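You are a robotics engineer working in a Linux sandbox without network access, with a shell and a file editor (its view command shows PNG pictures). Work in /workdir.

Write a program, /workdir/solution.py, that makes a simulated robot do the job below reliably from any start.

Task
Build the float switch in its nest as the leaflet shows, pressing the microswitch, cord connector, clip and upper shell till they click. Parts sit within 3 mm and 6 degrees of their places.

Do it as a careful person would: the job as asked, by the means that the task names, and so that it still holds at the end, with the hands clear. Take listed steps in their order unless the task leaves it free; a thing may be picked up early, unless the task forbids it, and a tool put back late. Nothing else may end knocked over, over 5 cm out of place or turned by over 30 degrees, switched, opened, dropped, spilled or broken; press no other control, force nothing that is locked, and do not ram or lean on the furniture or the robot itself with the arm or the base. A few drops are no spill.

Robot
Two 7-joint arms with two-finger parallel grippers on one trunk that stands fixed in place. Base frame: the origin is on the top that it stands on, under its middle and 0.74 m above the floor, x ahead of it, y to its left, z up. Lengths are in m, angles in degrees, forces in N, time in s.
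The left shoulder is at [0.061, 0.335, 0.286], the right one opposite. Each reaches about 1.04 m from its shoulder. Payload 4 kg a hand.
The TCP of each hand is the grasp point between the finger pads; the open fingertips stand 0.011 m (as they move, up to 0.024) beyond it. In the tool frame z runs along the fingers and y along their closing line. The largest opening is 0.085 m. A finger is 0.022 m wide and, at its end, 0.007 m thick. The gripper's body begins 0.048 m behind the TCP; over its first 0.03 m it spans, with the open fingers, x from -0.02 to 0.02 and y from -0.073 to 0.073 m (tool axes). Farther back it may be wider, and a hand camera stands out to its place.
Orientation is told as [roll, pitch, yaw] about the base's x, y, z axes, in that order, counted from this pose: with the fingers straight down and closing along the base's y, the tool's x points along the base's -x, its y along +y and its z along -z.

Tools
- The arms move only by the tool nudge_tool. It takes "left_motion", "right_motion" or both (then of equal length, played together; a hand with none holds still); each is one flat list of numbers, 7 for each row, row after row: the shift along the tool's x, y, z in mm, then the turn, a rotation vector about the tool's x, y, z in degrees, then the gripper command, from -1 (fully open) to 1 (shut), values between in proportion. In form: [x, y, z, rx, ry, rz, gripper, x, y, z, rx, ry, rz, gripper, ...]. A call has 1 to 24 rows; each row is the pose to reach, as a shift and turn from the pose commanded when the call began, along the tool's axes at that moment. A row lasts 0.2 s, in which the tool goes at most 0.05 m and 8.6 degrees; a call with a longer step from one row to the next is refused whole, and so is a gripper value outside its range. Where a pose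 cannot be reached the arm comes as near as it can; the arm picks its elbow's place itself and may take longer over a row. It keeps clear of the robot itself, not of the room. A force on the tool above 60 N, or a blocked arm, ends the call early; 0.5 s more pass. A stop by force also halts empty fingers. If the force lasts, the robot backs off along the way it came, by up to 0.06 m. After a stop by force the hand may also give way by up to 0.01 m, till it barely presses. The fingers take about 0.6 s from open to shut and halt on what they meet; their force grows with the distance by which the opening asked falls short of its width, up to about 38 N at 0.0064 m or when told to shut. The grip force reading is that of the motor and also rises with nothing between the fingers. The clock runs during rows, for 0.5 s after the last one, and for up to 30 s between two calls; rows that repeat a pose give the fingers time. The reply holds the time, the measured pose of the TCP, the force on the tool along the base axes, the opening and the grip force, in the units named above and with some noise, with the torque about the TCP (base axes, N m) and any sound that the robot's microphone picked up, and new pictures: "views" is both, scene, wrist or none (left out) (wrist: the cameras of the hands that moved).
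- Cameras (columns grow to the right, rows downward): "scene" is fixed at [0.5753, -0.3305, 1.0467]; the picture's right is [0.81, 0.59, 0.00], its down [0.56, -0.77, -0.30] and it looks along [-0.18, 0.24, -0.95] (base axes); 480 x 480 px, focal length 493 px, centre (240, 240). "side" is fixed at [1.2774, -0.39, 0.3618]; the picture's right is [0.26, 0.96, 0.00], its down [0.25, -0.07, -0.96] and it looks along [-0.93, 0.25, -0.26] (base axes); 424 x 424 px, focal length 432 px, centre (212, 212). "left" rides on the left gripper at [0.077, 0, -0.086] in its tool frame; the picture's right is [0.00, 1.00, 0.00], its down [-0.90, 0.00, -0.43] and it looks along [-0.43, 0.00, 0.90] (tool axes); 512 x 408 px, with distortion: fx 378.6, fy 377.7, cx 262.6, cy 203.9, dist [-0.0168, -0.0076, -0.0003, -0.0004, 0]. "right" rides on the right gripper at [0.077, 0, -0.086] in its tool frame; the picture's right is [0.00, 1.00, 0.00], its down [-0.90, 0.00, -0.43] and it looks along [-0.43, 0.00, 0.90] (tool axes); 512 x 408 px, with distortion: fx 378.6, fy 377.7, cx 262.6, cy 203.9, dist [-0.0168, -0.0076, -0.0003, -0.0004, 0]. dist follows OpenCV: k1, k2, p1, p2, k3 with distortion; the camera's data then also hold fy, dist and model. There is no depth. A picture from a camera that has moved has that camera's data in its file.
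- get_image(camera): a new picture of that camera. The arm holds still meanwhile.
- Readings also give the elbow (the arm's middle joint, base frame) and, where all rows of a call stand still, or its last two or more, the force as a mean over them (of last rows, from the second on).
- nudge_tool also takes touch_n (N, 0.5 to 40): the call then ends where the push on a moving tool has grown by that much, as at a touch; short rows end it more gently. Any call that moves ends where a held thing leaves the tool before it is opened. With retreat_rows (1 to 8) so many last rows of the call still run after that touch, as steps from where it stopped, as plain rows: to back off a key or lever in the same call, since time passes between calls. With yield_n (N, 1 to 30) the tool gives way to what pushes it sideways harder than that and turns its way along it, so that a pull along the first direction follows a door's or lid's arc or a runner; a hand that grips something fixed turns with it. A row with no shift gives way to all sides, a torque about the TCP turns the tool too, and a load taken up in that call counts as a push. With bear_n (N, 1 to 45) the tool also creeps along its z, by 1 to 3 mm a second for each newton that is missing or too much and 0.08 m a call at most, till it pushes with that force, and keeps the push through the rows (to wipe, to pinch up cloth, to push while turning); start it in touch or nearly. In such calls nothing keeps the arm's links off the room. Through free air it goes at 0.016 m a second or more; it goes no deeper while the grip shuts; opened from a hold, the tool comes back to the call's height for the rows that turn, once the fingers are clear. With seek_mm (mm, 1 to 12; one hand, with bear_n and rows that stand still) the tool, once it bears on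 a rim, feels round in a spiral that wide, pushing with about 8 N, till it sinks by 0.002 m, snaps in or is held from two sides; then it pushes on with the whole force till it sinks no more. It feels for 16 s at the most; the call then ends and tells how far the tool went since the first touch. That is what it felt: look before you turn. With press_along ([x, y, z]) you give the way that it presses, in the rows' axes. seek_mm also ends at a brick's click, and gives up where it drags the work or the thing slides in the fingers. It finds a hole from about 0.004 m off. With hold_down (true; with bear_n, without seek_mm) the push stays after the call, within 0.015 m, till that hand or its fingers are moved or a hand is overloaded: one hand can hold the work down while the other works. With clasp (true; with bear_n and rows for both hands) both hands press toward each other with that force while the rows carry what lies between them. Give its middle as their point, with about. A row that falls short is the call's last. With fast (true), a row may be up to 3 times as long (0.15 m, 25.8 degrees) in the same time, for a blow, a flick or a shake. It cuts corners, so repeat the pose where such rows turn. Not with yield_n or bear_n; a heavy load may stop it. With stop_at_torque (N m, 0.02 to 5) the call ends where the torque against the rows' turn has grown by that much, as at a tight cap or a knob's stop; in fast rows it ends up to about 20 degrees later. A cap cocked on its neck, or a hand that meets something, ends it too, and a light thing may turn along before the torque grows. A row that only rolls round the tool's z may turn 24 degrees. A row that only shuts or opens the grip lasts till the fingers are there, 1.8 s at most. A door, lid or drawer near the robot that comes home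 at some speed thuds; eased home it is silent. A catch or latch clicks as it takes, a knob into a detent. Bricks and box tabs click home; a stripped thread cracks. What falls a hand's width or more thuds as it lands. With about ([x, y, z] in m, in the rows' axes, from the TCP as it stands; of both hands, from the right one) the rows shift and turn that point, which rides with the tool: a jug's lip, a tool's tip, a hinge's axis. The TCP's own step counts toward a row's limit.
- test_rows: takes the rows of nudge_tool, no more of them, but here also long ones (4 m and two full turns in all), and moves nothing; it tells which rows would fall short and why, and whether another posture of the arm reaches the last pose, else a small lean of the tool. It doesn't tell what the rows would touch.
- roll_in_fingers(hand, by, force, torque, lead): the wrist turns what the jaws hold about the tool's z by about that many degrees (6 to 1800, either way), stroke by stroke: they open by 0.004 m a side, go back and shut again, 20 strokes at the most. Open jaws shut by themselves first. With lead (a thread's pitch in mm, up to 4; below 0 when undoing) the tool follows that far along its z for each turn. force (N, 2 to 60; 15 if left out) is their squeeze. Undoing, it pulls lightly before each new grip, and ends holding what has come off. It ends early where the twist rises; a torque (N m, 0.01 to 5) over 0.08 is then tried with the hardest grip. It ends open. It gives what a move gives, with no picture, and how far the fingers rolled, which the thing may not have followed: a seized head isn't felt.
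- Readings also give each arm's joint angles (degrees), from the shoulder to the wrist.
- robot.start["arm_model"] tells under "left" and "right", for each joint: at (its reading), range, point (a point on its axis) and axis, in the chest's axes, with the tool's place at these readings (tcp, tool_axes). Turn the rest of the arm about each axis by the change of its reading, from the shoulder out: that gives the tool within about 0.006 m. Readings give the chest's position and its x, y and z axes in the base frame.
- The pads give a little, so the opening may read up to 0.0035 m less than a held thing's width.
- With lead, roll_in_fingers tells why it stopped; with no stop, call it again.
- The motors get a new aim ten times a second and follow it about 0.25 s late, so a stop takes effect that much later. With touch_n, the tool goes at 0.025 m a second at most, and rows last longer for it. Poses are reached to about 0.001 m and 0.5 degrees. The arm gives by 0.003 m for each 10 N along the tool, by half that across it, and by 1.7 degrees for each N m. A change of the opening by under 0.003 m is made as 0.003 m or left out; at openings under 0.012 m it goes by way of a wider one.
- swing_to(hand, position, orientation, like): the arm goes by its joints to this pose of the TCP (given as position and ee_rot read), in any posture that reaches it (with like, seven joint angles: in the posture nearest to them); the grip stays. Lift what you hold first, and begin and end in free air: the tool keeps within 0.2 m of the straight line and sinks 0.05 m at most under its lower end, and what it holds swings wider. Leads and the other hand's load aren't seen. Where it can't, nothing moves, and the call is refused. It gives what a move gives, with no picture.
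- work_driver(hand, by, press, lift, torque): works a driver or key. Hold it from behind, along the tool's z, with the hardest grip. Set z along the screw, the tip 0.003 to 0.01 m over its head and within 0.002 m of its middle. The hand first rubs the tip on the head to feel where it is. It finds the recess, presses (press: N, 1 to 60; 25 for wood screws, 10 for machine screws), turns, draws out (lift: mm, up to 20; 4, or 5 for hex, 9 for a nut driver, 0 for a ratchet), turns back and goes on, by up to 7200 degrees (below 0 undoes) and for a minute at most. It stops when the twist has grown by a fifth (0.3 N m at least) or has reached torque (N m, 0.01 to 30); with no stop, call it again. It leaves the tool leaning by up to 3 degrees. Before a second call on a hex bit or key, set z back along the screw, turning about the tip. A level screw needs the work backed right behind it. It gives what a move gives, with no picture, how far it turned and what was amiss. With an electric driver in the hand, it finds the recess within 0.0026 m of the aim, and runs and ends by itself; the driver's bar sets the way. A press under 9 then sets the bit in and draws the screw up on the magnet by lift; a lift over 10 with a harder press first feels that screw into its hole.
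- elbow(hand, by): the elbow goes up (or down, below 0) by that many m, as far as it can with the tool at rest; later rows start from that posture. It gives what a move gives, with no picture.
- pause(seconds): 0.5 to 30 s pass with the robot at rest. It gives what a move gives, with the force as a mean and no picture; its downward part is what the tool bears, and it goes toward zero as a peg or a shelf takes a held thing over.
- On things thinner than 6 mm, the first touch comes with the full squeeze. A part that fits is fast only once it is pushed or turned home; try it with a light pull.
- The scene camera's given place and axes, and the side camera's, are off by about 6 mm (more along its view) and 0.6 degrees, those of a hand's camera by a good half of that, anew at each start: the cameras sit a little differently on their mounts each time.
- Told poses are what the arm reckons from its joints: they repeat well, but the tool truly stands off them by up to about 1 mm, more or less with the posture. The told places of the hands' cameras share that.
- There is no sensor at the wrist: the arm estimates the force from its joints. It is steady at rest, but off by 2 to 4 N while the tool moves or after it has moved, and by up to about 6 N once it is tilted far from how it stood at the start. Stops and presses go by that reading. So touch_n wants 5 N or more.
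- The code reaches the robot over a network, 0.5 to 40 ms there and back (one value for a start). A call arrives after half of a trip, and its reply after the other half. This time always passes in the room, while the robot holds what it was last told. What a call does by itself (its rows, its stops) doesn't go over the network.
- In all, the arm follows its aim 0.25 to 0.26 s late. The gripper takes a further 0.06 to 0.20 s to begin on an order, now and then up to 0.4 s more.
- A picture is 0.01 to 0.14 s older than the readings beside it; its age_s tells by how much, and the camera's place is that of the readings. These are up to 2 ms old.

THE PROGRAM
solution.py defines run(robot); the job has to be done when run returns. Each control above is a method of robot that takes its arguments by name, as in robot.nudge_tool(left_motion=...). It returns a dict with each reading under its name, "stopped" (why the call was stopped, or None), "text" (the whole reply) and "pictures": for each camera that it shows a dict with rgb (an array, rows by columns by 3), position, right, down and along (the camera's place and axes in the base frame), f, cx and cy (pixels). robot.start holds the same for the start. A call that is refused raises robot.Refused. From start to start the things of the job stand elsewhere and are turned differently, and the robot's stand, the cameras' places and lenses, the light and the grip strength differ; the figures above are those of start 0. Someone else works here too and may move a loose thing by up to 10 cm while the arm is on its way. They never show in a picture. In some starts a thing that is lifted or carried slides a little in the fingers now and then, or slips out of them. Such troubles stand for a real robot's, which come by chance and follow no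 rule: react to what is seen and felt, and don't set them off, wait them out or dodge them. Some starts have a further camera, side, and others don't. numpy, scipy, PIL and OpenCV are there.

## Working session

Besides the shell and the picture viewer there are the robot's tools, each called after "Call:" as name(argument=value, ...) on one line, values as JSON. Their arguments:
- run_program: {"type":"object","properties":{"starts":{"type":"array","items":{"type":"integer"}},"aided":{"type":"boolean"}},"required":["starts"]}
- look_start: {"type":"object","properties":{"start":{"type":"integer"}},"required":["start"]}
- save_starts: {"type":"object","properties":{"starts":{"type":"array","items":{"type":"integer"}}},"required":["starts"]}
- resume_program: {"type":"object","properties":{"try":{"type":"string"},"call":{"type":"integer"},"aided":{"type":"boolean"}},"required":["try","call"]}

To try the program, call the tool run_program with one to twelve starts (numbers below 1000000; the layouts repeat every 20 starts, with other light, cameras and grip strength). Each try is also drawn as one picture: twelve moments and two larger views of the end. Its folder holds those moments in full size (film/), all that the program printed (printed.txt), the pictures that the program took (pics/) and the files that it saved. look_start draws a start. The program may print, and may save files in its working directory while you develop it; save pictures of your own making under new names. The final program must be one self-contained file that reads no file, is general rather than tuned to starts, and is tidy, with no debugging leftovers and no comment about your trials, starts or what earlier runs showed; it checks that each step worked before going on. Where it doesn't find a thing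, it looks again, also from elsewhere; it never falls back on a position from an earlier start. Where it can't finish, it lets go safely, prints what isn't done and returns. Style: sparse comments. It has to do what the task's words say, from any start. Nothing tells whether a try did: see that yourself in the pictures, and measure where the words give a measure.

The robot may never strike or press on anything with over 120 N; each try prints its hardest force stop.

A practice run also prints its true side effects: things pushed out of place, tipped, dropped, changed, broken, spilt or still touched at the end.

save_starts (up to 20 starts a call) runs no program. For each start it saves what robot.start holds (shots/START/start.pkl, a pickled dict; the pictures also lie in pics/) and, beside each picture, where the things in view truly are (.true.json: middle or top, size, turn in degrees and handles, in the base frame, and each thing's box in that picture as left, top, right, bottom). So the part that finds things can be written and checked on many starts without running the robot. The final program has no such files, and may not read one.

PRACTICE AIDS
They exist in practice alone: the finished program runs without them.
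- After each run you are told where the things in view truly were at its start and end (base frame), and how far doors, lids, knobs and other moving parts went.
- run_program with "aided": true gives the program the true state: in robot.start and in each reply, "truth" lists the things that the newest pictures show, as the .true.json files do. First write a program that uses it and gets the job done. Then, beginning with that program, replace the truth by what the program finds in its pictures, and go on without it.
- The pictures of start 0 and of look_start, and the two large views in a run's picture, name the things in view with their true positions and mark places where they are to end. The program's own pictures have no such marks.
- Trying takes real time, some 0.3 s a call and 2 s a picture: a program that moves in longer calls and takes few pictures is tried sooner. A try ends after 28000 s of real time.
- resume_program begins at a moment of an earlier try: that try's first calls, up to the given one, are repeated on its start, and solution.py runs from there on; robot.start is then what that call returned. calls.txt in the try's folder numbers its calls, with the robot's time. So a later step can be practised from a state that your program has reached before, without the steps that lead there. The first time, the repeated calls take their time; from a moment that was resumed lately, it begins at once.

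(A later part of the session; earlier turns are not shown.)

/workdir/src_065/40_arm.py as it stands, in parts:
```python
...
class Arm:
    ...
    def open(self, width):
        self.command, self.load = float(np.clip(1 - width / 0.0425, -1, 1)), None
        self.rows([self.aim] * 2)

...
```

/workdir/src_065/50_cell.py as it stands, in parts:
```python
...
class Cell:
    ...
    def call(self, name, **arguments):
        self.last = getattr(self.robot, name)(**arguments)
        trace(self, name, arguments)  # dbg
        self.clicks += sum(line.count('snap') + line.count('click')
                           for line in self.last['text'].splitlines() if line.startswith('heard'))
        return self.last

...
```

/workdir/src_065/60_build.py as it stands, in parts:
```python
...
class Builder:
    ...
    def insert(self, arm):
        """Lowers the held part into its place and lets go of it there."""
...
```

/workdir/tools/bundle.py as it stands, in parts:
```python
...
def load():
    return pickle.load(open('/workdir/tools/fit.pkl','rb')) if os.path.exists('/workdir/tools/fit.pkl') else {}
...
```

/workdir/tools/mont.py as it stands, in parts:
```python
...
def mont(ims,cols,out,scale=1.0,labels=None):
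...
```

```bash
cd /workdir; for s in 183 172; do echo "#### $s"; sed -n '/===== striker/,$p' runs/070_start$s/notes.txt | cut -c1-200 | grep -v "nest moved" | head -120; done; ls runs/070_start183/pics | tail -40
```

```text
#### 183
===== striker 213.3 139
recognise striker 0.755 (319.9 104.2 -0.1 | -0.0 -0.0 -33.5) colour 2.208
grasp (0, 0) True left width 0.018 lie None
track (320.2 103.7 -0.1 | -0.0 0.0 -33.7) 0.821
track (320.1 103.7 -0.1 | 0.0 0.0 -33.6) 0.728
gripped (320.2 104.1 -0.2 | 0.1 0.4 -33.7) 0.701 width 0.018 in hand (0.2 -0.1 -0.3 | -0.1 0.2 0.1)
in hand (-0.7 -0.0 -1.0 | 0.0 0.5 0.0) kept 0.722 free 0.748 px 0.452 0.018
in hand (-0.9 -0.1 -1.3 | -0.0 0.4 0.1) kept 0.693 free 0.728 px 0.498 0.018
hover error (-0.5 0.3 35.4 | 0.1 0.0 -0.0)
in hand (-0.6 -0.1 -0.9 | -0.0 0.2 0.0) kept 0.688 free 0.698 px 0.268 0.018
hover error (-0.7 0.3 18.2 | 0.1 0.0 0.1)
in hand (0.5 0.1 0.4 | 0.0 -1.0 -0.0) kept 0.547 free 0.589 px 0.694 0.018
down (0.0 -0.5 -0.1 | 0.1 0.0 0.0) [-1.7  1.   3.2] proud -0.045
built striker (-0.1 -0.3 0.1 | 0.6 0.0 -0.6) 0.653 
===== steel ball 244.7 161
recognise steel ball 0.304 (740.3 129.8 -0.1 | 0.0 -0.0 -179.3) colour 1.556
grasp (0, 0) True left width 0.019 lie None
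track (740.3 129.4 -0.1 | 0.0 0.0 -0.1) 0.293
track (739.8 130.4 -0.1 | -0.0 -0.0 1.9) 0.441
gripped (739.9 130.1 -0.1 | -0.0 0.0 0.0) 0.343 width 0.019 in hand (-0.0 0.1 -0.3 | -0.2 0.0 -0.2)
in hand (-0.8 0.1 -0.7 | -0.0 -0.0 0.0) kept 0.294 free 0.4 px 0.865 0.019
in hand (-0.5 -0.1 -1.1 | -0.0 0.0 0.0) kept 0.358 free 0.38 px 0.64 0.019
hover error (-0.4 -0.3 48.5 | -0.1 -0.0 0.2)
in hand (-0.4 0.0 0.9 | 0.0 0.0 -0.0) kept 0.353 free 0.381 px 2.407 0.019
hover error (-0.1 0.0 22.6 | -0.0 0.0 0.3)
in hand (0.3 0.1 0.6 | -0.0 -0.0 0.0) kept 0.402 free 0.416 px 0.368 0.019
down (0.0 0.1 7.5 | -0.0 0.0 0.3) [-1.   1.   0.4] proud 7.541
built steel ball (0.0 -0.1 0.4 | -1.0 -0.0 0.2) 0.64 
===== clip 270.7 182
recognise clip 0.672 (538.7 112.3 0.4 | -0.0 0.0 -99.6) colour 0.039
grasp (0, 0) True left width 0.033 lie None
track (537.8 112.9 0.5 | -0.0 -0.0 -99.6) 0.681
track (538.1 112.8 0.0 | -0.0 0.0 -99.6) 0.689
gripped (537.8 112.9 -0.0 | -0.0 0.2 -99.6) 0.669 width 0.033 in hand (0.2 -0.1 -0.2 | -0.1 0.2 0.1)
in hand (0.4 -0.0 -0.3 | -0.0 0.6 0.0) kept 0.631 free 0.656 px 1.437 0.033
in hand (-0.1 -0.0 -0.3 | 0.0 0.5 -0.0) kept 0.574 free 0.579 px 0.687 0.033
hover error (-0.2 -0.1 40.7 | 0.0 0.1 0.2)
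in hand (-0.4 0.0 -0.6 | 0.0 0.4 -0.0) kept 0.586 free 0.59 px 0.312 0.033
hover error (-0.1 0.0 12.9 | 0.0 0.1 0.5)
in hand (-0.4 0.0 -1.0 | 0.0 0.0 -0.1) kept 0.544 free 0.587 px 0.91 0.033
down (-0.5 0.3 1.6 | -0.0 0.2 -0.1) [-0.9  0.8  1.6] proud 1.678
built clip (0.2 0.1 1.7 | -0.2 -0.9 -0.0) 0.566 
press touch (-0.6 -0.0 -0.2 | -0.2 0.2 0.0) [-0.3  1.3  5. ]
push 0.01 [-1.2  1.  15. ] (-0.8 0.2 0.1 | -0.4 0.4 0.0)
   [nudge_tool t=311.5] heard: snap
push 0.013 [-0.4  0.3 15.1] (-1.0 -0.2 1.3 | -0.6 0.6 -0.1)
===== upper shell 315.7 212
recognise upper shell 0.915 (639.6 65.3 0.2 | -0.0 -0.0 90.6) colour 0.067
grasp (0, 0) True left width 0.057 lie None
track (639.0 64.9 0.1 | -0.0 0.0 90.9) 0.931
track (639.3 64.9 0.0 | -0.0 0.0 90.7) 0.858
gripped (638.7 65.1 0.5 | -0.1 -0.5 90.6) 0.809 width 0.057 in hand (0.2 -0.1 0.7 | -0.0 -0.6 -0.0)
in hand (0.6 -0.1 -1.7 | 0.0 0.1 -0.3) kept 0.579 free 0.836 px 1.995 0.057
SLID (0.6 -0.1 -1.7 | 0.0 0.1 -0.3) kept 0.579 free 0.836 px 1.995 
in hand (0.4 -0.1 0.5 | 0.0 -1.4 -0.3) kept 0.631 free 0.755 px 0.977 0.057
hover error (0.3 0.1 55.2 | 0.1 -0.1 0.4)
in hand (-0.5 0.0 0.7 | 0.0 -0.9 0.0) kept 0.545 free 0.836 px 1.421 0.057
SLID (-0.5 0.0 0.7 | 0.0 -0.9 0.0) kept 0.545 free 0.836 px 1.421 
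hover error (-0.1 -0.5 26.3 | 0.2 -0.9 -0.0)
in hand (0.1 0.0 -0.0 | -0.0 -0.1 0.0) kept 0.835 free 0.845 px 0.073 0.057
hover error (0.7 0.0 25.4 | 0.0 -0.2 -0.1)
in hand (-0.1 0.1 0.2 | -0.0 0.6 0.2) kept 0.811 free 0.859 px 0.504 0.057
down (0.5 -0.8 1.2 | -0.0 -0.6 0.0) [-0.3  0.3  2.7] proud 1.668
built upper shell (0.4 -0.5 1.1 | -0.0 -1.2 0.1) 0.85 
   [nudge_tool t=362.6] stopped in row 12 (left hand): the force on the tool changed by as much as was asked; the commanded pose now lies on the row's line, as far along as the tool got
press touch (0.0 0.2 -0.4 | -0.1 0.1 -0.0) [-1.8 -0.4  1.9]
push 0.01 [-0.9  0.2 14.8] (0.2 0.1 -0.1 | 0.3 -0.3 -0.0)
push 0.013 [-0.9  0.4 18.5] (0.5 0.1 -0.0 | 0.4 -0.4 0.0)
push 0.016 [-0.2 -0.3 22.3] (0.8 0.2 -0.2 | 0.6 -0.5 -0.0)
push 0.019 [ 0.8 -0.3 26.2] (1.0 0.2 -0.1 | 0.8 -0.7 0.0)
push 0.022 [ 0.2  0.8 30.5] (1.4 0.4 0.3 | 0.9 -0.9 0.0)
   [nudge_tool t=369.8] heard: snap
push 0.025 [ 1.3  0.7 33.4] (1.3 0.9 1.0 | 1.0 -0.9 0.0)
ALL DONE
END sim time 377.5 calls 250 real 574
#### 172
===== striker 330.4 185
recognise striker 0.644 (378.6 116.2 -0.1 | 0.0 0.0 -3.9) colour 1.116
grasp (0, 0) True left width 0.018 lie None
track (378.6 116.6 -0.1 | 0.0 0.0 -3.7) 0.718
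track (378.8 116.6 -0.2 | 0.0 0.0 -3.7) 0.609
gripped (378.6 116.5 -0.2 | 0.0 -0.0 -3.6) 0.605 width 0.018 in hand (-0.3 0.1 0.1 | 0.1 -0.1 0.1)
in hand (-1.7 -0.1 -2.6 | 0.0 1.9 -0.1) kept 0.61 free 0.676 px 1.985 0.018
in hand (-1.1 -0.1 -1.7 | -0.0 2.2 -0.1) kept 0.431 free 0.675 px 2.113 0.018
SLID (-1.1 -0.1 -1.7 | -0.0 2.2 -0.1) kept 0.431 free 0.675 px 2.113 
hover error (-0.8 -0.3 34.3 | 0.1 2.2 0.1)
in hand (-0.2 -0.0 -0.4 | -0.0 -0.2 0.0) kept 0.627 free 0.638 px 0.134 0.018
hover error (-1.7 -0.2 18.2 | 0.0 -0.0 -0.2)
   [nudge_tool t=354.0] stopped in row 13 (left hand): the force on the tool changed by as much as was asked; the commanded pose now lies on the row's line, as far along as the tool got
in hand (1.9 -0.0 0.6 | 0.0 -6.2 0.0) kept 0.551 free 0.562 px 3.935 0.018
down (-1.0 0.3 11.6 | 0.1 0.0 -0.0) [0.9 1.3 1.8] proud 11.591
in hand (0.0 -0.0 -0.1 | -0.0 -0.4 -0.0) kept 0.632 free 0.645 px 0.22 0.018
hover error (-1.6 -0.2 22.9 | 0.0 0.0 -0.2)
in hand (-0.4 -0.0 -0.8 | 0.0 -0.5 0.0) kept 0.644 free 0.649 px 0.195 0.018
hover error (-1.6 -0.1 17.9 | 0.0 0.0 -0.1)
   [nudge_tool t=361.0] stopped in row 12 (left hand): the force on the tool changed by as much as was asked; the commanded pose now lies on the row's line, as far along as the tool got
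in hand (1.4 0.1 0.9 | 0.0 -2.4 0.0) kept 0.561 free 0.588 px 2.119 0.018
down (-0.7 -0.1 11.7 | 0.1 0.0 0.1) [1.3 1.  1.5] proud 11.685
in hand (0.4 -0.0 0.5 | -0.0 -0.3 -0.1) kept 0.647 free 0.662 px 0.283 0.018
hover error (-2.2 -0.0 23.4 | 0.0 -0.0 -0.1)
in hand (-0.0 -0.0 -0.2 | -0.0 -0.3 0.1) kept 0.625 free 0.632 px 0.197 0.018
hover error (-0.9 0.1 18.2 | 0.0 -0.0 -0.1)
   [nudge_tool t=368.3] stopped in row 13 (left hand): the force on the tool changed by as much as was asked; the commanded pose now lies on the row's line, as far along as the tool got
in hand (1.9 0.0 1.6 | 0.0 -3.3 0.0) kept 0.566 free 0.578 px 2.59 0.018
down (-1.3 0.2 11.4 | 0.1 0.0 0.1) [1.  1.  1.8] proud 11.391
in hand (-0.5 -0.0 -0.9 | -0.0 -0.3 0.0) kept 0.633 free 0.641 px 0.205 0.018
hover error (0.4 -0.0 22.9 | 0.0 -0.0 0.1)
in hand (0.1 -0.0 -0.0 | -0.0 -0.3 0.1) kept 0.635 free 0.64 px 0.223 0.018
hover error (-0.5 -0.3 17.6 | 0.0 -0.0 -0.1)
   [nudge_tool t=375.2] stopped in row 12 (left hand): the force on the tool changed by as much as was asked; the commanded pose now lies on the row's line, as far along as the tool got
in hand (2.2 0.0 0.8 | -0.0 -6.9 0.0) kept 0.545 free 0.56 px 4.404 0.018
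down (-0.7 -0.2 10.9 | 0.1 0.0 0.1) [0.7 0.6 1.7] proud 10.949
in hand (0.4 -0.0 0.5 | -0.0 -0.3 -0.0) kept 0.639 free 0.653 px 0.226 0.018
hover error (-1.8 -0.7 23.9 | 0.0 -0.0 -0.1)
in hand (0.1 -0.0 -0.0 | -0.0 -0.5 -0.1) kept 0.679 free 0.692 px 0.367 0.018
hover error (-0.6 0.6 18.9 | 0.0 -0.0 -0.4)
   [nudge_tool t=382.6] stopped in row 14 (left hand): the force on the tool changed by as much as was asked; the commanded pose now lies on the row's line, as far along as the tool got
in hand (1.2 0.1 0.8 | 0.0 -2.5 -0.0) kept 0.572 free 0.598 px 2.004 0.018
down (-0.9 -0.2 11.1 | 0.1 0.0 -0.2) [0.9 0.8 1.9] proud 11.153
in hand (0.3 -0.0 0.4 | -0.0 -0.2 -0.0) kept 0.651 free 0.663 px 0.255 0.018
hover error (-0.8 0.9 23.3 | -0.0 0.0 -0.4)
in hand (-0.1 0.0 -0.2 | 0.0 -0.2 0.0) kept 0.63 free 0.633 px 0.144 0.018
hover error (-1.3 -0.4 18.5 | 0.0 -0.0 0.3)
   [nudge_tool t=389.6] stopped in row 12 (left hand): the force on the tool changed by as much as was asked; the commanded pose now lies on the row's line, as far along as the tool got
in hand (1.9 -0.0 0.8 | -0.0 -5.7 0.2) kept 0.576 free 0.603 px 3.621 0.018
down (-0.9 -0.3 11.4 | 0.1 0.0 -0.1) [-0.9  1.2  2.7] proud 11.387
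in hand (0.3 -0.0 0.4 | -0.0 -0.2 0.0) kept 0.64 free 0.654 px 0.167 0.018
hover error (-2.7 -0.9 23.4 | 0.0 0.0 -0.3)
in hand (0.0 0.0 0.0 | 0.0 -0.2 0.1) kept 0.65 free 0.66 px 0.086 0.018
hover error (-1.1 -0.5 18.7 | 0.0 -0.0 -0.2)
   [nudge_tool t=396.7] stopped in row 13 (left hand): the force on the tool changed by as much as was asked; the commanded pose now lies on the row's line, as far along as the tool got
in hand (0.7 0.0 0.7 | -0.0 -1.1 -0.0) kept 0.585 free 0.635 px 0.895 0.018
down (-1.4 0.1 11.4 | 0.1 0.0 -0.1) [-0.6  1.7  3. ] proud 11.41
in hand (-0.2 -0.0 -0.5 | -0.0 -0.4 0.0) kept 0.638 free 0.646 px 0.151 0.018
hover error (1.7 -0.2 23.3 | 0.0 0.0 -0.1)
in hand (0.2 -0.0 0.1 | -0.0 -0.4 -0.0) kept 0.642 free 0.652 px 0.275 0.018
hover error (-1.3 0.1 18.1 | 0.0 0.0 -0.2)
in hand (1.1 0.1 1.3 | -0.0 -1.1 0.1) kept 0.528 free 0.557 px 1.118 0.018
down (0.1 0.4 -1.7 | 0.1 0.0 -0.1) [0.  1.2 2.1] proud -1.64
built striker (-0.2 0.3 0.3 | -0.1 0.4 -0.6) 0.668 
===== steel ball 408.4 256
recognise steel ball 0.402 (260.5 -473.6 -0.0 | -0.0 -0.0 -173.1) colour 4.161
grasp (0, 0) True right width 0.019 lie None
track (260.6 -474.0 -0.1 | 0.0 -0.0 80.8) 0.336
track (260.8 -473.8 -0.1 | 0.0 -0.0 83.2) 0.347
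gripped (261.1 -474.0 -0.1 | 0.0 -0.0 80.0) 0.316 width 0.019 in hand (-0.2 -0.1 0.3 | -0.0 -0.1 0.1)
in hand (0.8 0.0 -1.0 | 0.0 -0.0 0.0) kept 0.332 free 0.427 px 0.481 0.019
in hand (-1.1 0.1 -0.9 | -0.0 -0.0 0.0) kept 0.348 free 0.448 px 1.237 0.019
hover error (1.4 0.5 48.7 | -0.2 -0.1 -0.3)
in hand (-0.1 -0.0 -0.3 | -0.0 0.0 0.0) kept 0.442 free 0.449 px 0.239 0.019
hover error (-0.1 -0.1 23.1 | -0.2 -0.1 -0.2)
in hand (0.2 0.0 0.2 | -0.0 -0.0 0.0) kept 0.406 free 0.418 px 0.125 0.019
down (0.2 -0.3 7.4 | -0.3 -0.1 -0.0) [-0.4 -0.2  1.2] proud 7.457
built steel ball (-0.2 0.0 0.5 | -0.1 -0.3 0.1) 0.553 
===== clip 444.8 279
recognise clip 0.693 (212.6 26.4 0.1 | 0.0 -0.0 60.1) colour 0.546
grasp (0, 0) True left width 0.033 lie None
track (212.5 25.1 0.3 | 0.0 -0.0 59.9) 0.626
track (212.4 25.3 -0.1 | 0.0 0.0 60.1) 0.655
gripped (212.9 24.9 -0.3 | -0.1 0.5 59.9) 0.584 width 0.033 in hand (-0.5 -0.1 -0.5 | -0.1 0.3 -0.0)
in hand (0.3 -0.0 -0.4 | 0.0 0.2 -0.0) kept 0.566 free 0.589 px 0.454 0.033
in hand (-0.2 -0.0 -0.4 | -0.0 0.8 0.0) kept 0.511 free 0.513 px 1.048 0.033
hover error (0.7 -0.0 40.5 | -0.1 0.1 0.2)
in hand (-0.4 -0.0 -0.5 | -0.0 0.5 0.0) kept 0.52 free 0.529 px 0.271 0.033
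hover error (0.3 0.0 13.1 | -0.1 0.0 0.1)
in hand (-0.5 -0.0 -0.5 | -0.0 0.6 0.0) kept 0.493 free 0.499 px 0.334 0.033
down (0.3 0.3 4.1 | 0.0 -0.1 0.3) [0.  1.5 5.3] proud 4.094
built clip (0.1 -0.0 1.7 | -0.1 -0.6 -0.0) 0.522 
   [nudge_tool t=487.4] stopped in row 14 (left hand): the force on the tool changed by as much as was asked; the commanded pose now lies on the row's line, as far along as the tool got
press touch (-0.5 0.1 0.0 | -0.1 0.0 0.0) [1.4 0.1 2.8]
push 0.01 [ 1.5 -0.9 16.1] (-0.8 0.1 0.5 | 0.3 0.6 0.0)
push 0.013 [ 1.3 -0.9 21. ] (-1.2 -0.0 0.7 | 0.3 0.7 0.1)
   [nudge_tool t=491.2] heard: snap
push 0.016 [ 2.2 -1.3 24.3] (-1.1 -0.0 1.6 | 0.5 0.9 0.1)
===== upper shell 495.3 311
recognise upper shell 0.813 (416.1 -97.5 0.4 | -0.0 0.0 70.1) colour 0.695
grasp (0, 0) True left width 0.057 lie None
track (415.8 -97.7 0.2 | -0.0 0.0 69.9) 0.917
track (415.9 -97.5 0.3 | -0.0 0.1 69.9) 0.844
gripped (416.0 -97.5 0.7 | -0.1 -0.4 70.0) 0.804 width 0.057 in hand (-0.1 0.0 -0.0 | 0.0 -0.5 0.1)
in hand (0.3 0.2 -0.9 | -0.1 -0.0 0.3) kept 0.694 free 0.859 px 1.765 0.057
in hand (1.0 -0.3 -0.9 | 0.0 -1.4 -0.7) kept 0.382 free 0.727 px 1.794 0.057
SLID (1.0 -0.3 -0.9 | 0.0 -1.4 -0.7) kept 0.382 free 0.727 px 1.794 
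hover error (1.4 -0.7 54.5 | -0.2 -1.5 -0.8)
in hand (-1.1 0.2 -0.0 | -0.0 1.0 0.5) kept 0.476 free 0.753 px 2.029 0.057
SLID (-1.1 0.2 -0.0 | -0.0 1.0 0.5) kept 0.476 free 0.753 px 2.029 
hover error (-0.5 0.0 25.7 | -0.1 0.6 0.1)
in hand (0.1 -0.0 -0.0 | 0.0 -0.0 -0.2) kept 0.701 free 0.711 px 0.362 0.057
hover error (0.6 0.3 25.8 | 0.1 -0.1 -0.1)
   [nudge_tool t=530.8] stopped in row 13 (left hand): the force on the tool changed by as much as was asked; the commanded pose now lies on the row's line, as far along as the tool got
in hand (-0.1 -0.0 -0.1 | -0.0 0.5 -0.0) kept 0.763 free 0.781 px 0.172 0.057
down (0.7 0.3 17.2 | 0.1 0.0 0.0) [-2.   0.3  2.6] proud 17.223
in hand (0.1 -0.0 -0.2 | -0.0 0.7 -0.1) kept 0.629 free 0.672 px 0.731 0.057
hover error (0.7 0.1 30.2 | 0.0 -0.0 -0.1)
in hand (-0.0 -0.0 -0.2 | -0.0 0.7 -0.0) kept 0.682 free 0.704 px 0.382 0.057
hover error (1.0 0.3 25.7 | 0.1 -0.1 -0.1)
213_left.json
213_left.png
215_left.json
215_left.png
218_left.json
218_left.png
220_left.json
220_left.png
224_left.json
224_left.png
226_left.json
226_left.png
228_left.json
228_left.png
230_left.json
230_left.png
234_left.json
234_left.png
237_left.json
237_left.png
248_left.json
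248_left.png
251_left.json
251_left.png
253_left.json
253_left.png
257_left.json
257_left.png
259_left.json
259_left.png
261_left.json
261_left.png
263_left.json
263_left.png
265_left.json
265_left.png
270_left.json
270_left.png
273_left.json
273_left.png
```

```bash
cd /workdir; cat tools/dbg.py; cat tools/x_press.py; cat tools/mont.py tools/crop.py; cat tools/off.py
```

```text
import pickle, time as _time
np.set_printoptions(precision=4, suppress=True, linewidth=170)
def note(*a):
    line = ' '.join(str(round(float(x), 3) if isinstance(x, (float, np.floating)) else x) for x in a)
    with open('notes.txt', 'a') as f: f.write(line + '\n')
    if line.startswith(('TROUBLE no click', 'END')): print(line[:110], flush=True)
def pose_text(T):
    return '(%.1f %.1f %.1f | %.1f %.1f %.1f)' % (*T[:3, 3] * 1000, *Rotation.from_matrix(T[:3, :3]).as_euler('xyz', degrees=True))
_TRUTH = {}
VERBOSE = False
def truth_text(cell, p):
    t = _TRUTH.get(p.name.replace('clip', 'cage clip'))
    if not t: return ''
    c = apply(inv(cell.nest @ SEAT), t['centre']) * 1000
    return 'TRUE c(%.1f %.1f %.1f) yaw %.0f tilt %s z %s' % (*c, wrap(t['yaw'] - heading(cell.nest)), t['tilt'], t['foot_top_z'])
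def truth_world(p):
    t = _TRUTH.get(p.name.replace('clip', 'cage clip'))
    return '' if not t else 'TRUE c(%.1f %.1f %.1f) yaw %s tilt %s z %s' % (*np.multiply(t['centre'], 1000), t['yaw'], t['tilt'], t['foot_top_z'])
_KEYS = ('hardest press', 'stops so far', 'time', 'left_', 'right_', 'left joints', 'right joints', 'chest', 'picture', 'truth')
def trace(cell, name, a):
    extra = [l for l in cell.last['text'].split('\n') if l and not l.startswith(_KEYS)]
    if extra: note('   [%s t=%.1f]' % (name, cell.last['time']), ' / '.join(extra)[:400])
_run = run
_CASES = []
_astray = Cell.recognise_astray
def _spy_astray(cell, view, part):
    case = dict(part=part.name, first=len(cell.robot.log) - 1, nest=cell.nest, leaflet=cell.leaflet, side=view.arm.side,
                parts={p.name: (p.pose, p.spot) for p in cell.parts}, built=[p.name for p in cell.built], mount=view.arm.mount)
    t0 = _time.process_time()
    T = _astray(cell, view, part)
    case.update(second=len(cell.robot.log) - 1, found=T, truth=_TRUTH.get(part.name.replace('clip', 'cage clip')))
    note('astray took', _time.process_time() - t0, 'views', case['first'], case['second'])
    _CASES.append(case)
    return T
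Cell.recognise_astray = _spy_astray
REPLAY = None
class _Spy:
    def __init__(s, robot):
        s.r = robot; s.start = robot.start; s.Refused = robot.Refused; s.log = []; s.old = []
        if REPLAY:
            import glob
            s.start, old = pickle.load(open(glob.glob('/workdir/runs/' + REPLAY[0])[0] + '/log.pkl', 'rb'))
            s.old = old[:REPLAY[1]]
    def __getattr__(s, k):
        def f(**a):
            if len(s.log) < len(s.old):
                k0, a0, o = s.old[len(s.log)]
                if k0 != k: raise SystemExit('replay diverged at %d: %s / %s' % (len(s.log), k0, k))
                if len(s.log) == len(s.old) - 1: note('>>>>> LIVE')
            else:
                o = getattr(s.r, k)(**a)
            for t in o.get('truth', []) or []: _TRUTH[t['name']] = t
            s.log.append((k, a, o))
            return o
        return f
def run(robot):
    spy = _Spy(robot); t0 = _time.time()
    try:
        _run(spy)
    finally:
        note('END sim time', max([o.get('time', 0) for _, _, o in spy.log] + [0]), 'calls', len(spy.log), 'real', round(_time.time() - t0))
        pickle.dump(_CASES, open('cases.pkl', 'wb'))
        pickle.dump((dict(spy.start), spy.log), open('log.pkl', 'wb'))
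import numpy as np, pickle
from scipy.spatial.transform import Rotation
SIDE='left'; FOOT=np.array([0.061,0.335])
class X:
    def __init__(s,robot):
        s.r=robot; s.o=o=robot.start; s.st={}
        _,log=pickle.load(open('/workdir/runs/014_start2/log.pkl','rb'))
        for _,_,r in log[:259]: s.st.update({t['name']:t for t in r.get('truth',[]) or []})
        s.p0=np.array(o[SIDE+'_position'])
        s.R=Rotation.from_euler('xyz',o[SIDE+'_ee_rot'],degrees=True).as_matrix()@np.diag([-1,1,-1])
        out=np.r_[s.p0[:2]-FOOT,0]; s.out=out/np.linalg.norm(out); s.at=np.zeros(3); s.grip=1
    def go(s,pts,tag='',**k):
        rows=[float(x) for p in pts for x in (*(s.R.T@(np.array(p)-s.at)),0,0,0,s.grip)]; s.at=np.array(pts[-1],float)
        o=s.o=s.r.nudge_tool(**{SIDE+'_motion':rows},**k); st=s.st
        st.update({t['name']:t for t in o.get('truth',[]) or []})
        if tag: print(tag,np.round((np.array(o[SIDE+'_position'])-s.p0)*1000,1),'F',o[SIDE+'_contact_force'],*['%s %.0f'%(n[-4:],st[n]['centre'][0]*1000) for n in ('lower shell','ball cage','striker','steel ball','cage clip')],'snap' if 'snap' in o['text'] else '')
    def way(s,d,K,o=(0,0,0)): return np.array(o)+d*(np.array([0,0,-1.])-K*s.out)
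import sys,cv2,numpy as np
def mont(ims,cols,out,scale=1.0,labels=None):
    ims=[cv2.resize(i,None,fx=scale,fy=scale,interpolation=cv2.INTER_CUBIC if scale>1 else cv2.INTER_AREA) if scale!=1 else i.copy() for i in ims]
    h=max(i.shape[0] for i in ims); w=max(i.shape[1] for i in ims)
    rows=(len(ims)+cols-1)//cols
    M=np.zeros((rows*h,cols*w,3),np.uint8)
    for k,i in enumerate(ims):
        if i.ndim==2: i=cv2.cvtColor(i,cv2.COLOR_GRAY2BGR)
        if labels: cv2.putText(i,str(labels[k]),(3,14),0,0.5,(0,255,255),1)
        M[k//cols*h:k//cols*h+i.shape[0],k%cols*w:k%cols*w+i.shape[1]]=i
    cv2.imwrite(out,M)
if __name__=='__main__':
    out,cols,scale=sys.argv[1],int(sys.argv[2]),float(sys.argv[3])
    fs=sys.argv[4:]
    mont([cv2.imread(f) for f in fs],cols,out,scale,[f.replace('/pics','')[-28:] for f in fs])
import pickle,sys,cv2,numpy as np
sys.path.insert(0,'/workdir/tools')
from mont import mont
log=pickle.load(open('runs/005_start0/log.pkl','rb'))
g=lambda im:(255*(im/255.)**0.7).astype(np.uint8)
def show(name,sel,half,scale,cols,out):
    L=[(t,o) for n,t,o in log if n==name]
    print(name,[t[:2] for t,o in L])
    L=[(t,o) for t,o in L if t[:2] in sel] if sel else L
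    ims=[g(cv2.cvtColor(o['pictures']['right']['rgb'],cv2.COLOR_RGB2BGR)[max(0,185-half[1]):185+half[1],262-half[0]:262+half[0]]) for t,o in L]
    mont(ims,cols,out,scale,[t[:2] for t,o in L])
if __name__=='__main__':
    show('lower shell',[(0,45),(0,90),(0,135),(0,180),(0,270),(-40,270)],(140,140),2.3,3,'view/a.png')
    show('cord connector',[(0,0),(0,45),(0,90),(0,180),(25.5,10),(-40,90),(-40,180),(-40,270)],(60,60),3.5,4,'view/b.png')
# offline harness for the astray cases of a run
import sys,pickle,glob,time,os
sys.path.insert(0,'/workdir/tools')
from mont import mont
src=''.join(open(f).read() for f in sorted(glob.glob('/workdir/'+os.environ.get('SRC','src')+'/*.py')))
exec(compile(src,'src','exec'))
exec('def draw'+open('/workdir/tools/lib.py').read().split('def draw')[1])
np.set_printoptions(precision=3,suppress=True,linewidth=170)
def note(*a): print('     ',*[round(float(x),3) if isinstance(x,(float,np.floating)) else x for x in a]) if VERBOSE else None
VERBOSE=True
def pose_text(T): return '(%.1f %.1f %.1f | %.1f %.1f %.1f)' % (*T[:3, 3] * 1000, *Rotation.from_matrix(T[:3, :3]).as_euler('xyz', degrees=True))
def truth_world(p): return ''
def truth_text(c,p): return ''
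def trace(*a): pass
class Rob:
    class Refused(Exception): pass
def rundir(n): return glob.glob('/workdir/runs/%s*'%n)[0]
def setup(start,log,case):
    r=Rob(); r.start=start; r.log=[]; b=Builder(r); cell=b.cell
    cell.nest,cell.leaflet=case['nest'],case['leaflet']; cell.surveyed=cell.nest
    for p in cell.parts: p.pose,p.spot=case['parts'][p.name]
    cell.built=[p for n in case['built'] for p in cell.parts if p.name==n]
    arm=next(a for a in cell.arms if a.side==case['side']); arm.mount=case['mount']
    def view(i):
        cell.last=next(o for _,_,o in log[i::-1] if 'left_width' in o)
        return View(log[i][2]['pictures'][arm.side],arm)
    second=view(case['second']); first=view(case['first'])
    cell.look_at=lambda *a,**k: second
    return b,cell,next(p for p in cell.parts if p.name==case['part']),first,second
def cases(n):
    d=rundir(n); start,log=pickle.load(open(d+'/log.pkl','rb'))
    for c in pickle.load(open(d+'/cases.pkl','rb')): yield c,setup(start,log,c)
def sheet(ims,path='/workdir/view/a.png',n=4,size=300):
    ims=[cv2.resize(i,(size,size),interpolation=cv2.INTER_AREA) for i in ims]
    while len(ims)%n: ims.append(np.zeros((size,size,3),np.uint8))
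    cv2.imwrite(path,np.vstack([np.hstack(ims[i:i+n]) for i in range(0,len(ims),n)]))
class FakeArm:
    def __init__(s,p): s.width,s.mount,s.side,s.stray,s.cell,s.lift=p['width'],p['mount'],p['side'],np.eye(4),None,0.0
def mkview(p): return View(p['pic'],FakeArm(p))
def dataset(name): return pickle.load(open('/workdir/view/set_%s.pkl'%name.replace(' ','_'),'rb'))
PARTS={p.name:p for p in leaflet_parts()}
```

```bash
cd /workdir; sed -n '195,252p' runs/070_start183/calls.txt | cut -c1-150; cat > solution.py <<'E'
def run(robot):
    robot.pause(seconds=0.5)
E
```

```text
195 292.1 s swing_to
196 292.1 s get_image
197 294.9 s nudge_tool
198 294.9 s get_image
199 296.6 s nudge_tool
200 299.7 s nudge_tool
201 299.8 s get_image
202 301.5 s nudge_tool
203 302.6 s nudge_tool
204 302.7 s get_image
205 304.4 s nudge_tool
206 305.9 s nudge_tool
207 309.0 s nudge_tool
208 310.4 s nudge_tool
209 311.5 s nudge_tool
210 313.0 s nudge_tool
211 314.2 s nudge_tool
212 315.7 s nudge_tool
213 317.5 s swing_to
214 317.5 s get_image
215 323.1 s swing_to
216 324.2 s nudge_tool
217 324.2 s get_image
218 327.1 s nudge_tool
219 327.1 s get_image
220 330.5 s nudge_tool
221 332.4 s nudge_tool
222 332.4 s get_image
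223 334.0 s nudge_tool
224 334.1 s get_image
225 339.2 s swing_to
226 339.3 s get_image
227 342.1 s nudge_tool
228 342.1 s get_image
229 344.0 s nudge_tool
230 344.0 s get_image
231 345.9 s nudge_tool
232 351.2 s nudge_tool
233 352.5 s nudge_tool
234 352.6 s get_image
235 354.4 s nudge_tool
236 355.5 s nudge_tool
237 355.6 s get_image
238 357.6 s nudge_tool
239 359.5 s nudge_tool
240 362.6 s nudge_tool
241 364.1 s nudge_tool
242 365.2 s nudge_tool
243 366.4 s nudge_tool
244 367.5 s nudge_tool
245 368.6 s nudge_tool
246 369.8 s nudge_tool
247 371.9 s nudge_tool
248 373.1 s nudge_tool
249 374.4 s nudge_tool
250 377.5 s swing_to
```

```bash
cd /workdir; cat > solution.py <<'E'
def run(robot):
    for cam in ('left','scene','right'):
        o=robot.get_image(camera=cam)
        for t in o.get('truth') or []:
            if t['name'] in ('lower shell','ball cage','striker','steel ball','cage clip','upper shell'): print(cam,t['name'],t['centre'],t['yaw'],t['tilt'],t['foot_top_z'])
E
cp solution.py tools/x_peek.py
```

```text
(no output)
```

Call:
resume_program(try="070_start183", call=212, aided=true)

```text
start 183: the program ran to its end; ended at 316 s after 3 calls; force stops 0; side effects: none; picture: runs/071_start183/film.png
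truly, at the start (base frame, m): lower shell middle [0.366, -0.175, 0.009], turned -130.0 degrees; ball cage middle [0.321, -0.013, 0.008], turned -74.0 degrees; striker middle [0.319, 0.103, 0.01], turned -34.0 degrees; steel ball middle [0.739, 0.13, 0.01], turned -36.0 degrees; microswitch middle [0.38, -0.06, 0.005], turned 35.0 degrees; cord connector middle [0.524, -0.183, 0.008], turned 55.0 degrees; cage clip middle [0.537, 0.112, 0.008], turned 80.0 degrees; upper shell middle [0.639, 0.064, 0.014], turned 91.0 degrees; leaflet middle [0.592, 0.299, 0.133], turned -4.0 degrees
truly, at the end (base frame, m): lower shell middle [0.502, -0.051, 0.017], turned 0.0 degrees; ball cage middle [0.484, -0.05, 0.02], turned -1.0 degrees; striker middle [0.5, -0.051, 0.025], turned -1.0 degrees; steel ball middle [0.481, -0.05, 0.025], turned -38.0 degrees; microswitch middle [0.524, -0.051, 0.023], turned 0.0 degrees; cord connector middle [0.56, -0.051, 0.022], turned 1.0 degrees; cage clip middle [0.484, -0.05, 0.032], turned -1.0 degrees; upper shell middle [0.639, 0.064, 0.014], turned 91.0 degrees; leaflet middle [0.592, 0.299, 0.133], turned -4.0 degrees
left lower shell [0.502, -0.051, 0.017] 0.0 0 [0.008, 0.025]
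left ball cage [0.484, -0.05, 0.02] -1.0 0 [0.012, 0.028]
left striker [0.5, -0.051, 0.025] -1.0 0 [0.015, 0.035]
left steel ball [0.481, -0.05, 0.025] -38.0 3 [0.015, 0.035]
left cage clip [0.484, -0.05, 0.032] -1.0 0 [0.024, 0.04]
left upper shell [0.639, 0.064, 0.014] 91.0 0 [0.0, 0.029]
scene lower shell [0.502, -0.051, 0.017] 0.0 0 [0.008, 0.025]
scene ball cage [0.484, -0.05, 0.02] -1.0 0 [0.012, 0.028]
scene striker [0.5, -0.051, 0.025] -1.0 0 [0.015, 0.035]
scene steel ball [0.481, -0.05, 0.025] -38.0 3 [0.015, 0.035]
scene cage clip [0.484, -0.05, 0.032] -1.0 0 [0.024, 0.04]
scene upper shell [0.639, 0.064, 0.014] 91.0 0 [0.0, 0.029]
right lower shell [0.502, -0.051, 0.017] 0.0 0 [0.008, 0.025]
right ball cage [0.484, -0.05, 0.02] -1.0 0 [0.012, 0.028]
right striker [0.5, -0.051, 0.025] -1.0 0 [0.015, 0.035]
right steel ball [0.481, -0.05, 0.025] -38.0 3 [0.015, 0.035]
right cage clip [0.484, -0.05, 0.032] -1.0 0 [0.024, 0.04]
right upper shell [0.639, 0.064, 0.014] 91.0 0 [0.0, 0.029]
```

Call:
resume_program(try="070_start183", call=208, aided=true)

```text
start 183: the program ran to its end; ended at 311 s after 3 calls; force stops 0; side effects: fs clip is still touched; picture: runs/072_start183/film.png
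truly, at the start (base frame, m): lower shell middle [0.366, -0.175, 0.009], turned -130.0 degrees; ball cage middle [0.321, -0.013, 0.008], turned -74.0 degrees; striker middle [0.319, 0.103, 0.01], turned -34.0 degrees; steel ball middle [0.739, 0.13, 0.01], turned -36.0 degrees; microswitch middle [0.38, -0.06, 0.005], turned 35.0 degrees; cord connector middle [0.524, -0.183, 0.008], turned 55.0 degrees; cage clip middle [0.537, 0.112, 0.008], turned 80.0 degrees; upper shell middle [0.639, 0.064, 0.014], turned 91.0 degrees; leaflet middle [0.592, 0.299, 0.133], turned -4.0 degrees
truly, at the end (base frame, m): lower shell middle [0.502, -0.051, 0.017], turned 0.0 degrees; ball cage middle [0.484, -0.05, 0.02], turned 0.0 degrees; striker middle [0.5, -0.051, 0.025], turned -1.0 degrees; steel ball middle [0.481, -0.05, 0.024], turned -38.0 degrees; microswitch middle [0.524, -0.051, 0.023], turned 0.0 degrees; cord connector middle [0.56, -0.051, 0.022], turned 1.0 degrees; cage clip middle [0.484, -0.051, 0.033], turned -1.0 degrees; upper shell middle [0.639, 0.064, 0.014], turned 91.0 degrees; leaflet middle [0.592, 0.299, 0.133], turned -4.0 degrees
left lower shell [0.502, -0.051, 0.017] 0.0 0 [0.008, 0.025]
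left ball cage [0.484, -0.05, 0.02] 0.0 0 [0.012, 0.028]
left striker [0.5, -0.051, 0.025] -1.0 0 [0.015, 0.035]
left steel ball [0.481, -0.05, 0.025] -38.0 3 [0.015, 0.035]
left cage clip [0.484, -0.051, 0.033] -1.0 0 [0.025, 0.041]
left upper shell [0.639, 0.064, 0.014] 91.0 0 [0.0, 0.029]
scene lower shell [0.502, -0.051, 0.017] 0.0 0 [0.008, 0.025]
scene ball cage [0.484, -0.05, 0.02] 0.0 0 [0.012, 0.028]
scene striker [0.5, -0.051, 0.025] -1.0 0 [0.015, 0.035]
scene steel ball [0.481, -0.05, 0.025] -38.0 3 [0.015, 0.034]
scene cage clip [0.484, -0.051, 0.033] -1.0 0 [0.025, 0.041]
scene upper shell [0.639, 0.064, 0.014] 91.0 0 [0.0, 0.029]
right lower shell [0.502, -0.051, 0.017] 0.0 0 [0.008, 0.025]
right ball cage [0.484, -0.05, 0.02] 0.0 0 [0.012, 0.028]
right striker [0.5, -0.051, 0.025] -1.0 0 [0.015, 0.035]
right steel ball [0.481, -0.05, 0.025] -38.0 3 [0.015, 0.034]
right cage clip [0.484, -0.051, 0.033] -1.0 0 [0.025, 0.041]
right upper shell [0.639, 0.064, 0.014] 91.0 0 [0.0, 0.029]
```

Call:
resume_program(try="070_start183", call=204, aided=true)

```text
start 183: the program ran to its end; ended at 303 s after 3 calls; force stops 0; side effects: none; picture: runs/073_start183/film.png
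truly, at the start (base frame, m): lower shell middle [0.366, -0.175, 0.009], turned -130.0 degrees; ball cage middle [0.321, -0.013, 0.008], turned -74.0 degrees; striker middle [0.319, 0.103, 0.01], turned -34.0 degrees; steel ball middle [0.739, 0.13, 0.01], turned -36.0 degrees; microswitch middle [0.38, -0.06, 0.005], turned 35.0 degrees; cord connector middle [0.524, -0.183, 0.008], turned 55.0 degrees; cage clip middle [0.537, 0.112, 0.008], turned 80.0 degrees; upper shell middle [0.639, 0.064, 0.014], turned 91.0 degrees; leaflet middle [0.592, 0.299, 0.133], turned -4.0 degrees
truly, at the end (base frame, m): lower shell middle [0.502, -0.051, 0.017], turned 0.0 degrees; ball cage middle [0.485, -0.05, 0.02], turned 0.0 degrees; striker middle [0.5, -0.051, 0.025], turned -1.0 degrees; steel ball middle [0.481, -0.05, 0.025], turned -38.0 degrees; microswitch middle [0.524, -0.051, 0.023], turned 0.0 degrees; cord connector middle [0.56, -0.051, 0.022], turned 1.0 degrees; cage clip middle [0.485, -0.05, 0.033], turned -1.0 degrees; upper shell middle [0.639, 0.064, 0.014], turned 91.0 degrees; leaflet middle [0.592, 0.299, 0.133], turned -4.0 degrees
left lower shell [0.502, -0.051, 0.017] 0.0 0 [0.008, 0.025]
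left ball cage [0.485, -0.05, 0.02] 0.0 0 [0.012, 0.028]
left striker [0.5, -0.051, 0.025] -1.0 0 [0.015, 0.035]
left steel ball [0.481, -0.05, 0.025] -38.0 3 [0.014, 0.035]
left cage clip [0.485, -0.05, 0.033] -1.0 0 [0.025, 0.041]
left upper shell [0.639, 0.064, 0.014] 91.0 0 [0.0, 0.029]
scene lower shell [0.502, -0.051, 0.017] 0.0 0 [0.008, 0.025]
scene ball cage [0.485, -0.05, 0.02] 0.0 0 [0.012, 0.028]
scene striker [0.5, -0.051, 0.025] -1.0 0 [0.015, 0.035]
scene steel ball [0.481, -0.05, 0.025] -38.0 3 [0.014, 0.035]
scene cage clip [0.485, -0.05, 0.033] -1.0 0 [0.025, 0.041]
scene upper shell [0.639, 0.064, 0.014] 91.0 0 [0.0, 0.029]
right lower shell [0.502, -0.051, 0.017] 0.0 0 [0.008, 0.025]
right ball cage [0.485, -0.05, 0.02] 0.0 0 [0.012, 0.028]
right striker [0.5, -0.051, 0.025] -1.0 0 [0.015, 0.035]
right steel ball [0.481, -0.05, 0.025] -38.0 3 [0.014, 0.035]
right cage clip [0.485, -0.05, 0.033] -1.0 0 [0.025, 0.041]
right upper shell [0.639, 0.064, 0.014] 91.0 0 [0.0, 0.029]
```

```bash
cd /workdir; ls runs/070_start183/pics | grep png | tr '\n' ' '; sed -n '150,195p' runs/070_start183/calls.txt | tr '\n' ';'
```

```text
000_left.png 000_right.png 000_scene.png 000_side.png 006_scene.png 010_left.png 012_left.png 014_left.png 016_left.png 017_left.png 023_right.png 025_right.png 027_right.png 029_right.png 030_right.png 033_right.png 037_right.png 039_right.png 043_right.png 045_right.png 048_right.png 050_right.png 054_right.png 058_right.png 061_right.png 067_left.png 069_left.png 073_left.png 075_left.png 077_left.png 080_left.png 083_left.png 087_left.png 100_left.png 103_scene.png 105_right.png 110_left.png 113_left.png 116_left.png 118_left.png 121_left.png 123_left.png 127_left.png 130_left.png 143_left.png 146_left.png 149_left.png 152_left.png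 154_left.png 156_left.png 159_left.png 162_left.png 165_left.png 168_left.png 171_left.png 173_left.png 177_left.png 179_left.png 181_left.png 183_left.png 187_left.png 190_left.png 192_left.png 194_left.png 196_left.png 200_left.png 202_left.png 204_left.png 206_left.png 210_left.png 213_left.png 215_left.png 218_left.png 220_left.png 224_left.png 226_left.png 228_left.png 230_left.png 234_left.png 237_left.png 248_left.png 251_left.png 253_left.png 257_left.png 259_left.png 261_left.png 263_left.png 265_left.png 270_left.png 273_left.png 150 230.1 s nudge_tool;151 230.1 s get_image;152 233.3 s swing_to;153 233.3 s get_image;154 235.2 s nudge_tool;155 235.3 s get_image;156 236.6 s nudge_tool;157 241.7 s nudge_tool;158 241.8 s get_image;159 243.5 s nudge_tool;160 244.7 s nudge_tool;161 244.7 s get_image;162 248.0 s swing_to;163 248.0 s get_image;164 249.4 s nudge_tool;165 249.4 s get_image;166 252.0 s nudge_tool;167 252.1 s get_image;168 254.7 s nudge_tool;169 256.0 s nudge_tool;170 256.1 s get_image;171 257.4 s nudge_tool;172 257.5 s get_image;173 260.6 s swing_to;174 260.6 s get_image;175 262.9 s nudge_tool;176 263.0 s get_image;177 264.3 s nudge_tool;178 268.2 s nudge_tool;179 268.3 s get_image;180 269.6 s nudge_tool;181 270.7 s nudge_tool;182 270.7 s get_image;183 272.8 s swing_to;184 272.8 s get_image;185 277.9 s swing_to;186 279.2 s nudge_tool;187 279.3 s get_image;188 282.3 s nudge_tool;189 282.3 s get_image;190 284.7 s nudge_tool;191 286.1 s nudge_tool;192 286.1 s get_image;193 287.5 s nudge_tool;194 287.6 s get_image;195 292.1 s swing_to;
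```

```bash
cd /workdir; cat > tools/calls_m.py <<'E'
# calls_m.py run out scale cols x0 x1 y0 y1 call...
import sys,pickle,glob,cv2,numpy as np
sys.path.insert(0,'/workdir/tools')
from mont import mont
d=glob.glob('/workdir/runs/%s*'%sys.argv[1])[0]
start,log=pickle.load(open(d+'/log.pkl','rb'))
x0,x1,y0,y1=map(int,sys.argv[5:9])
ims=[];L=[]
for c in map(int,sys.argv[9:]):
    k,a,o=log[c-1]
    p=list(o['pictures'].values())[0]
    im=cv2.cvtColor(p['rgb'],cv2.COLOR_RGB2BGR)[y0:y1,x0:x1]
    ims.append((255*(im/255.)**0.75).astype(np.uint8)); L.append(c)
mont(ims,int(sys.argv[4]),sys.argv[2],float(sys.argv[3]),L)
E
python3 tools/calls_m.py 070_start183 view/a.png 1.5 3 110 420 30 330 161 174 176 179 182 196 198 201 204
```

```text
(no output)
```

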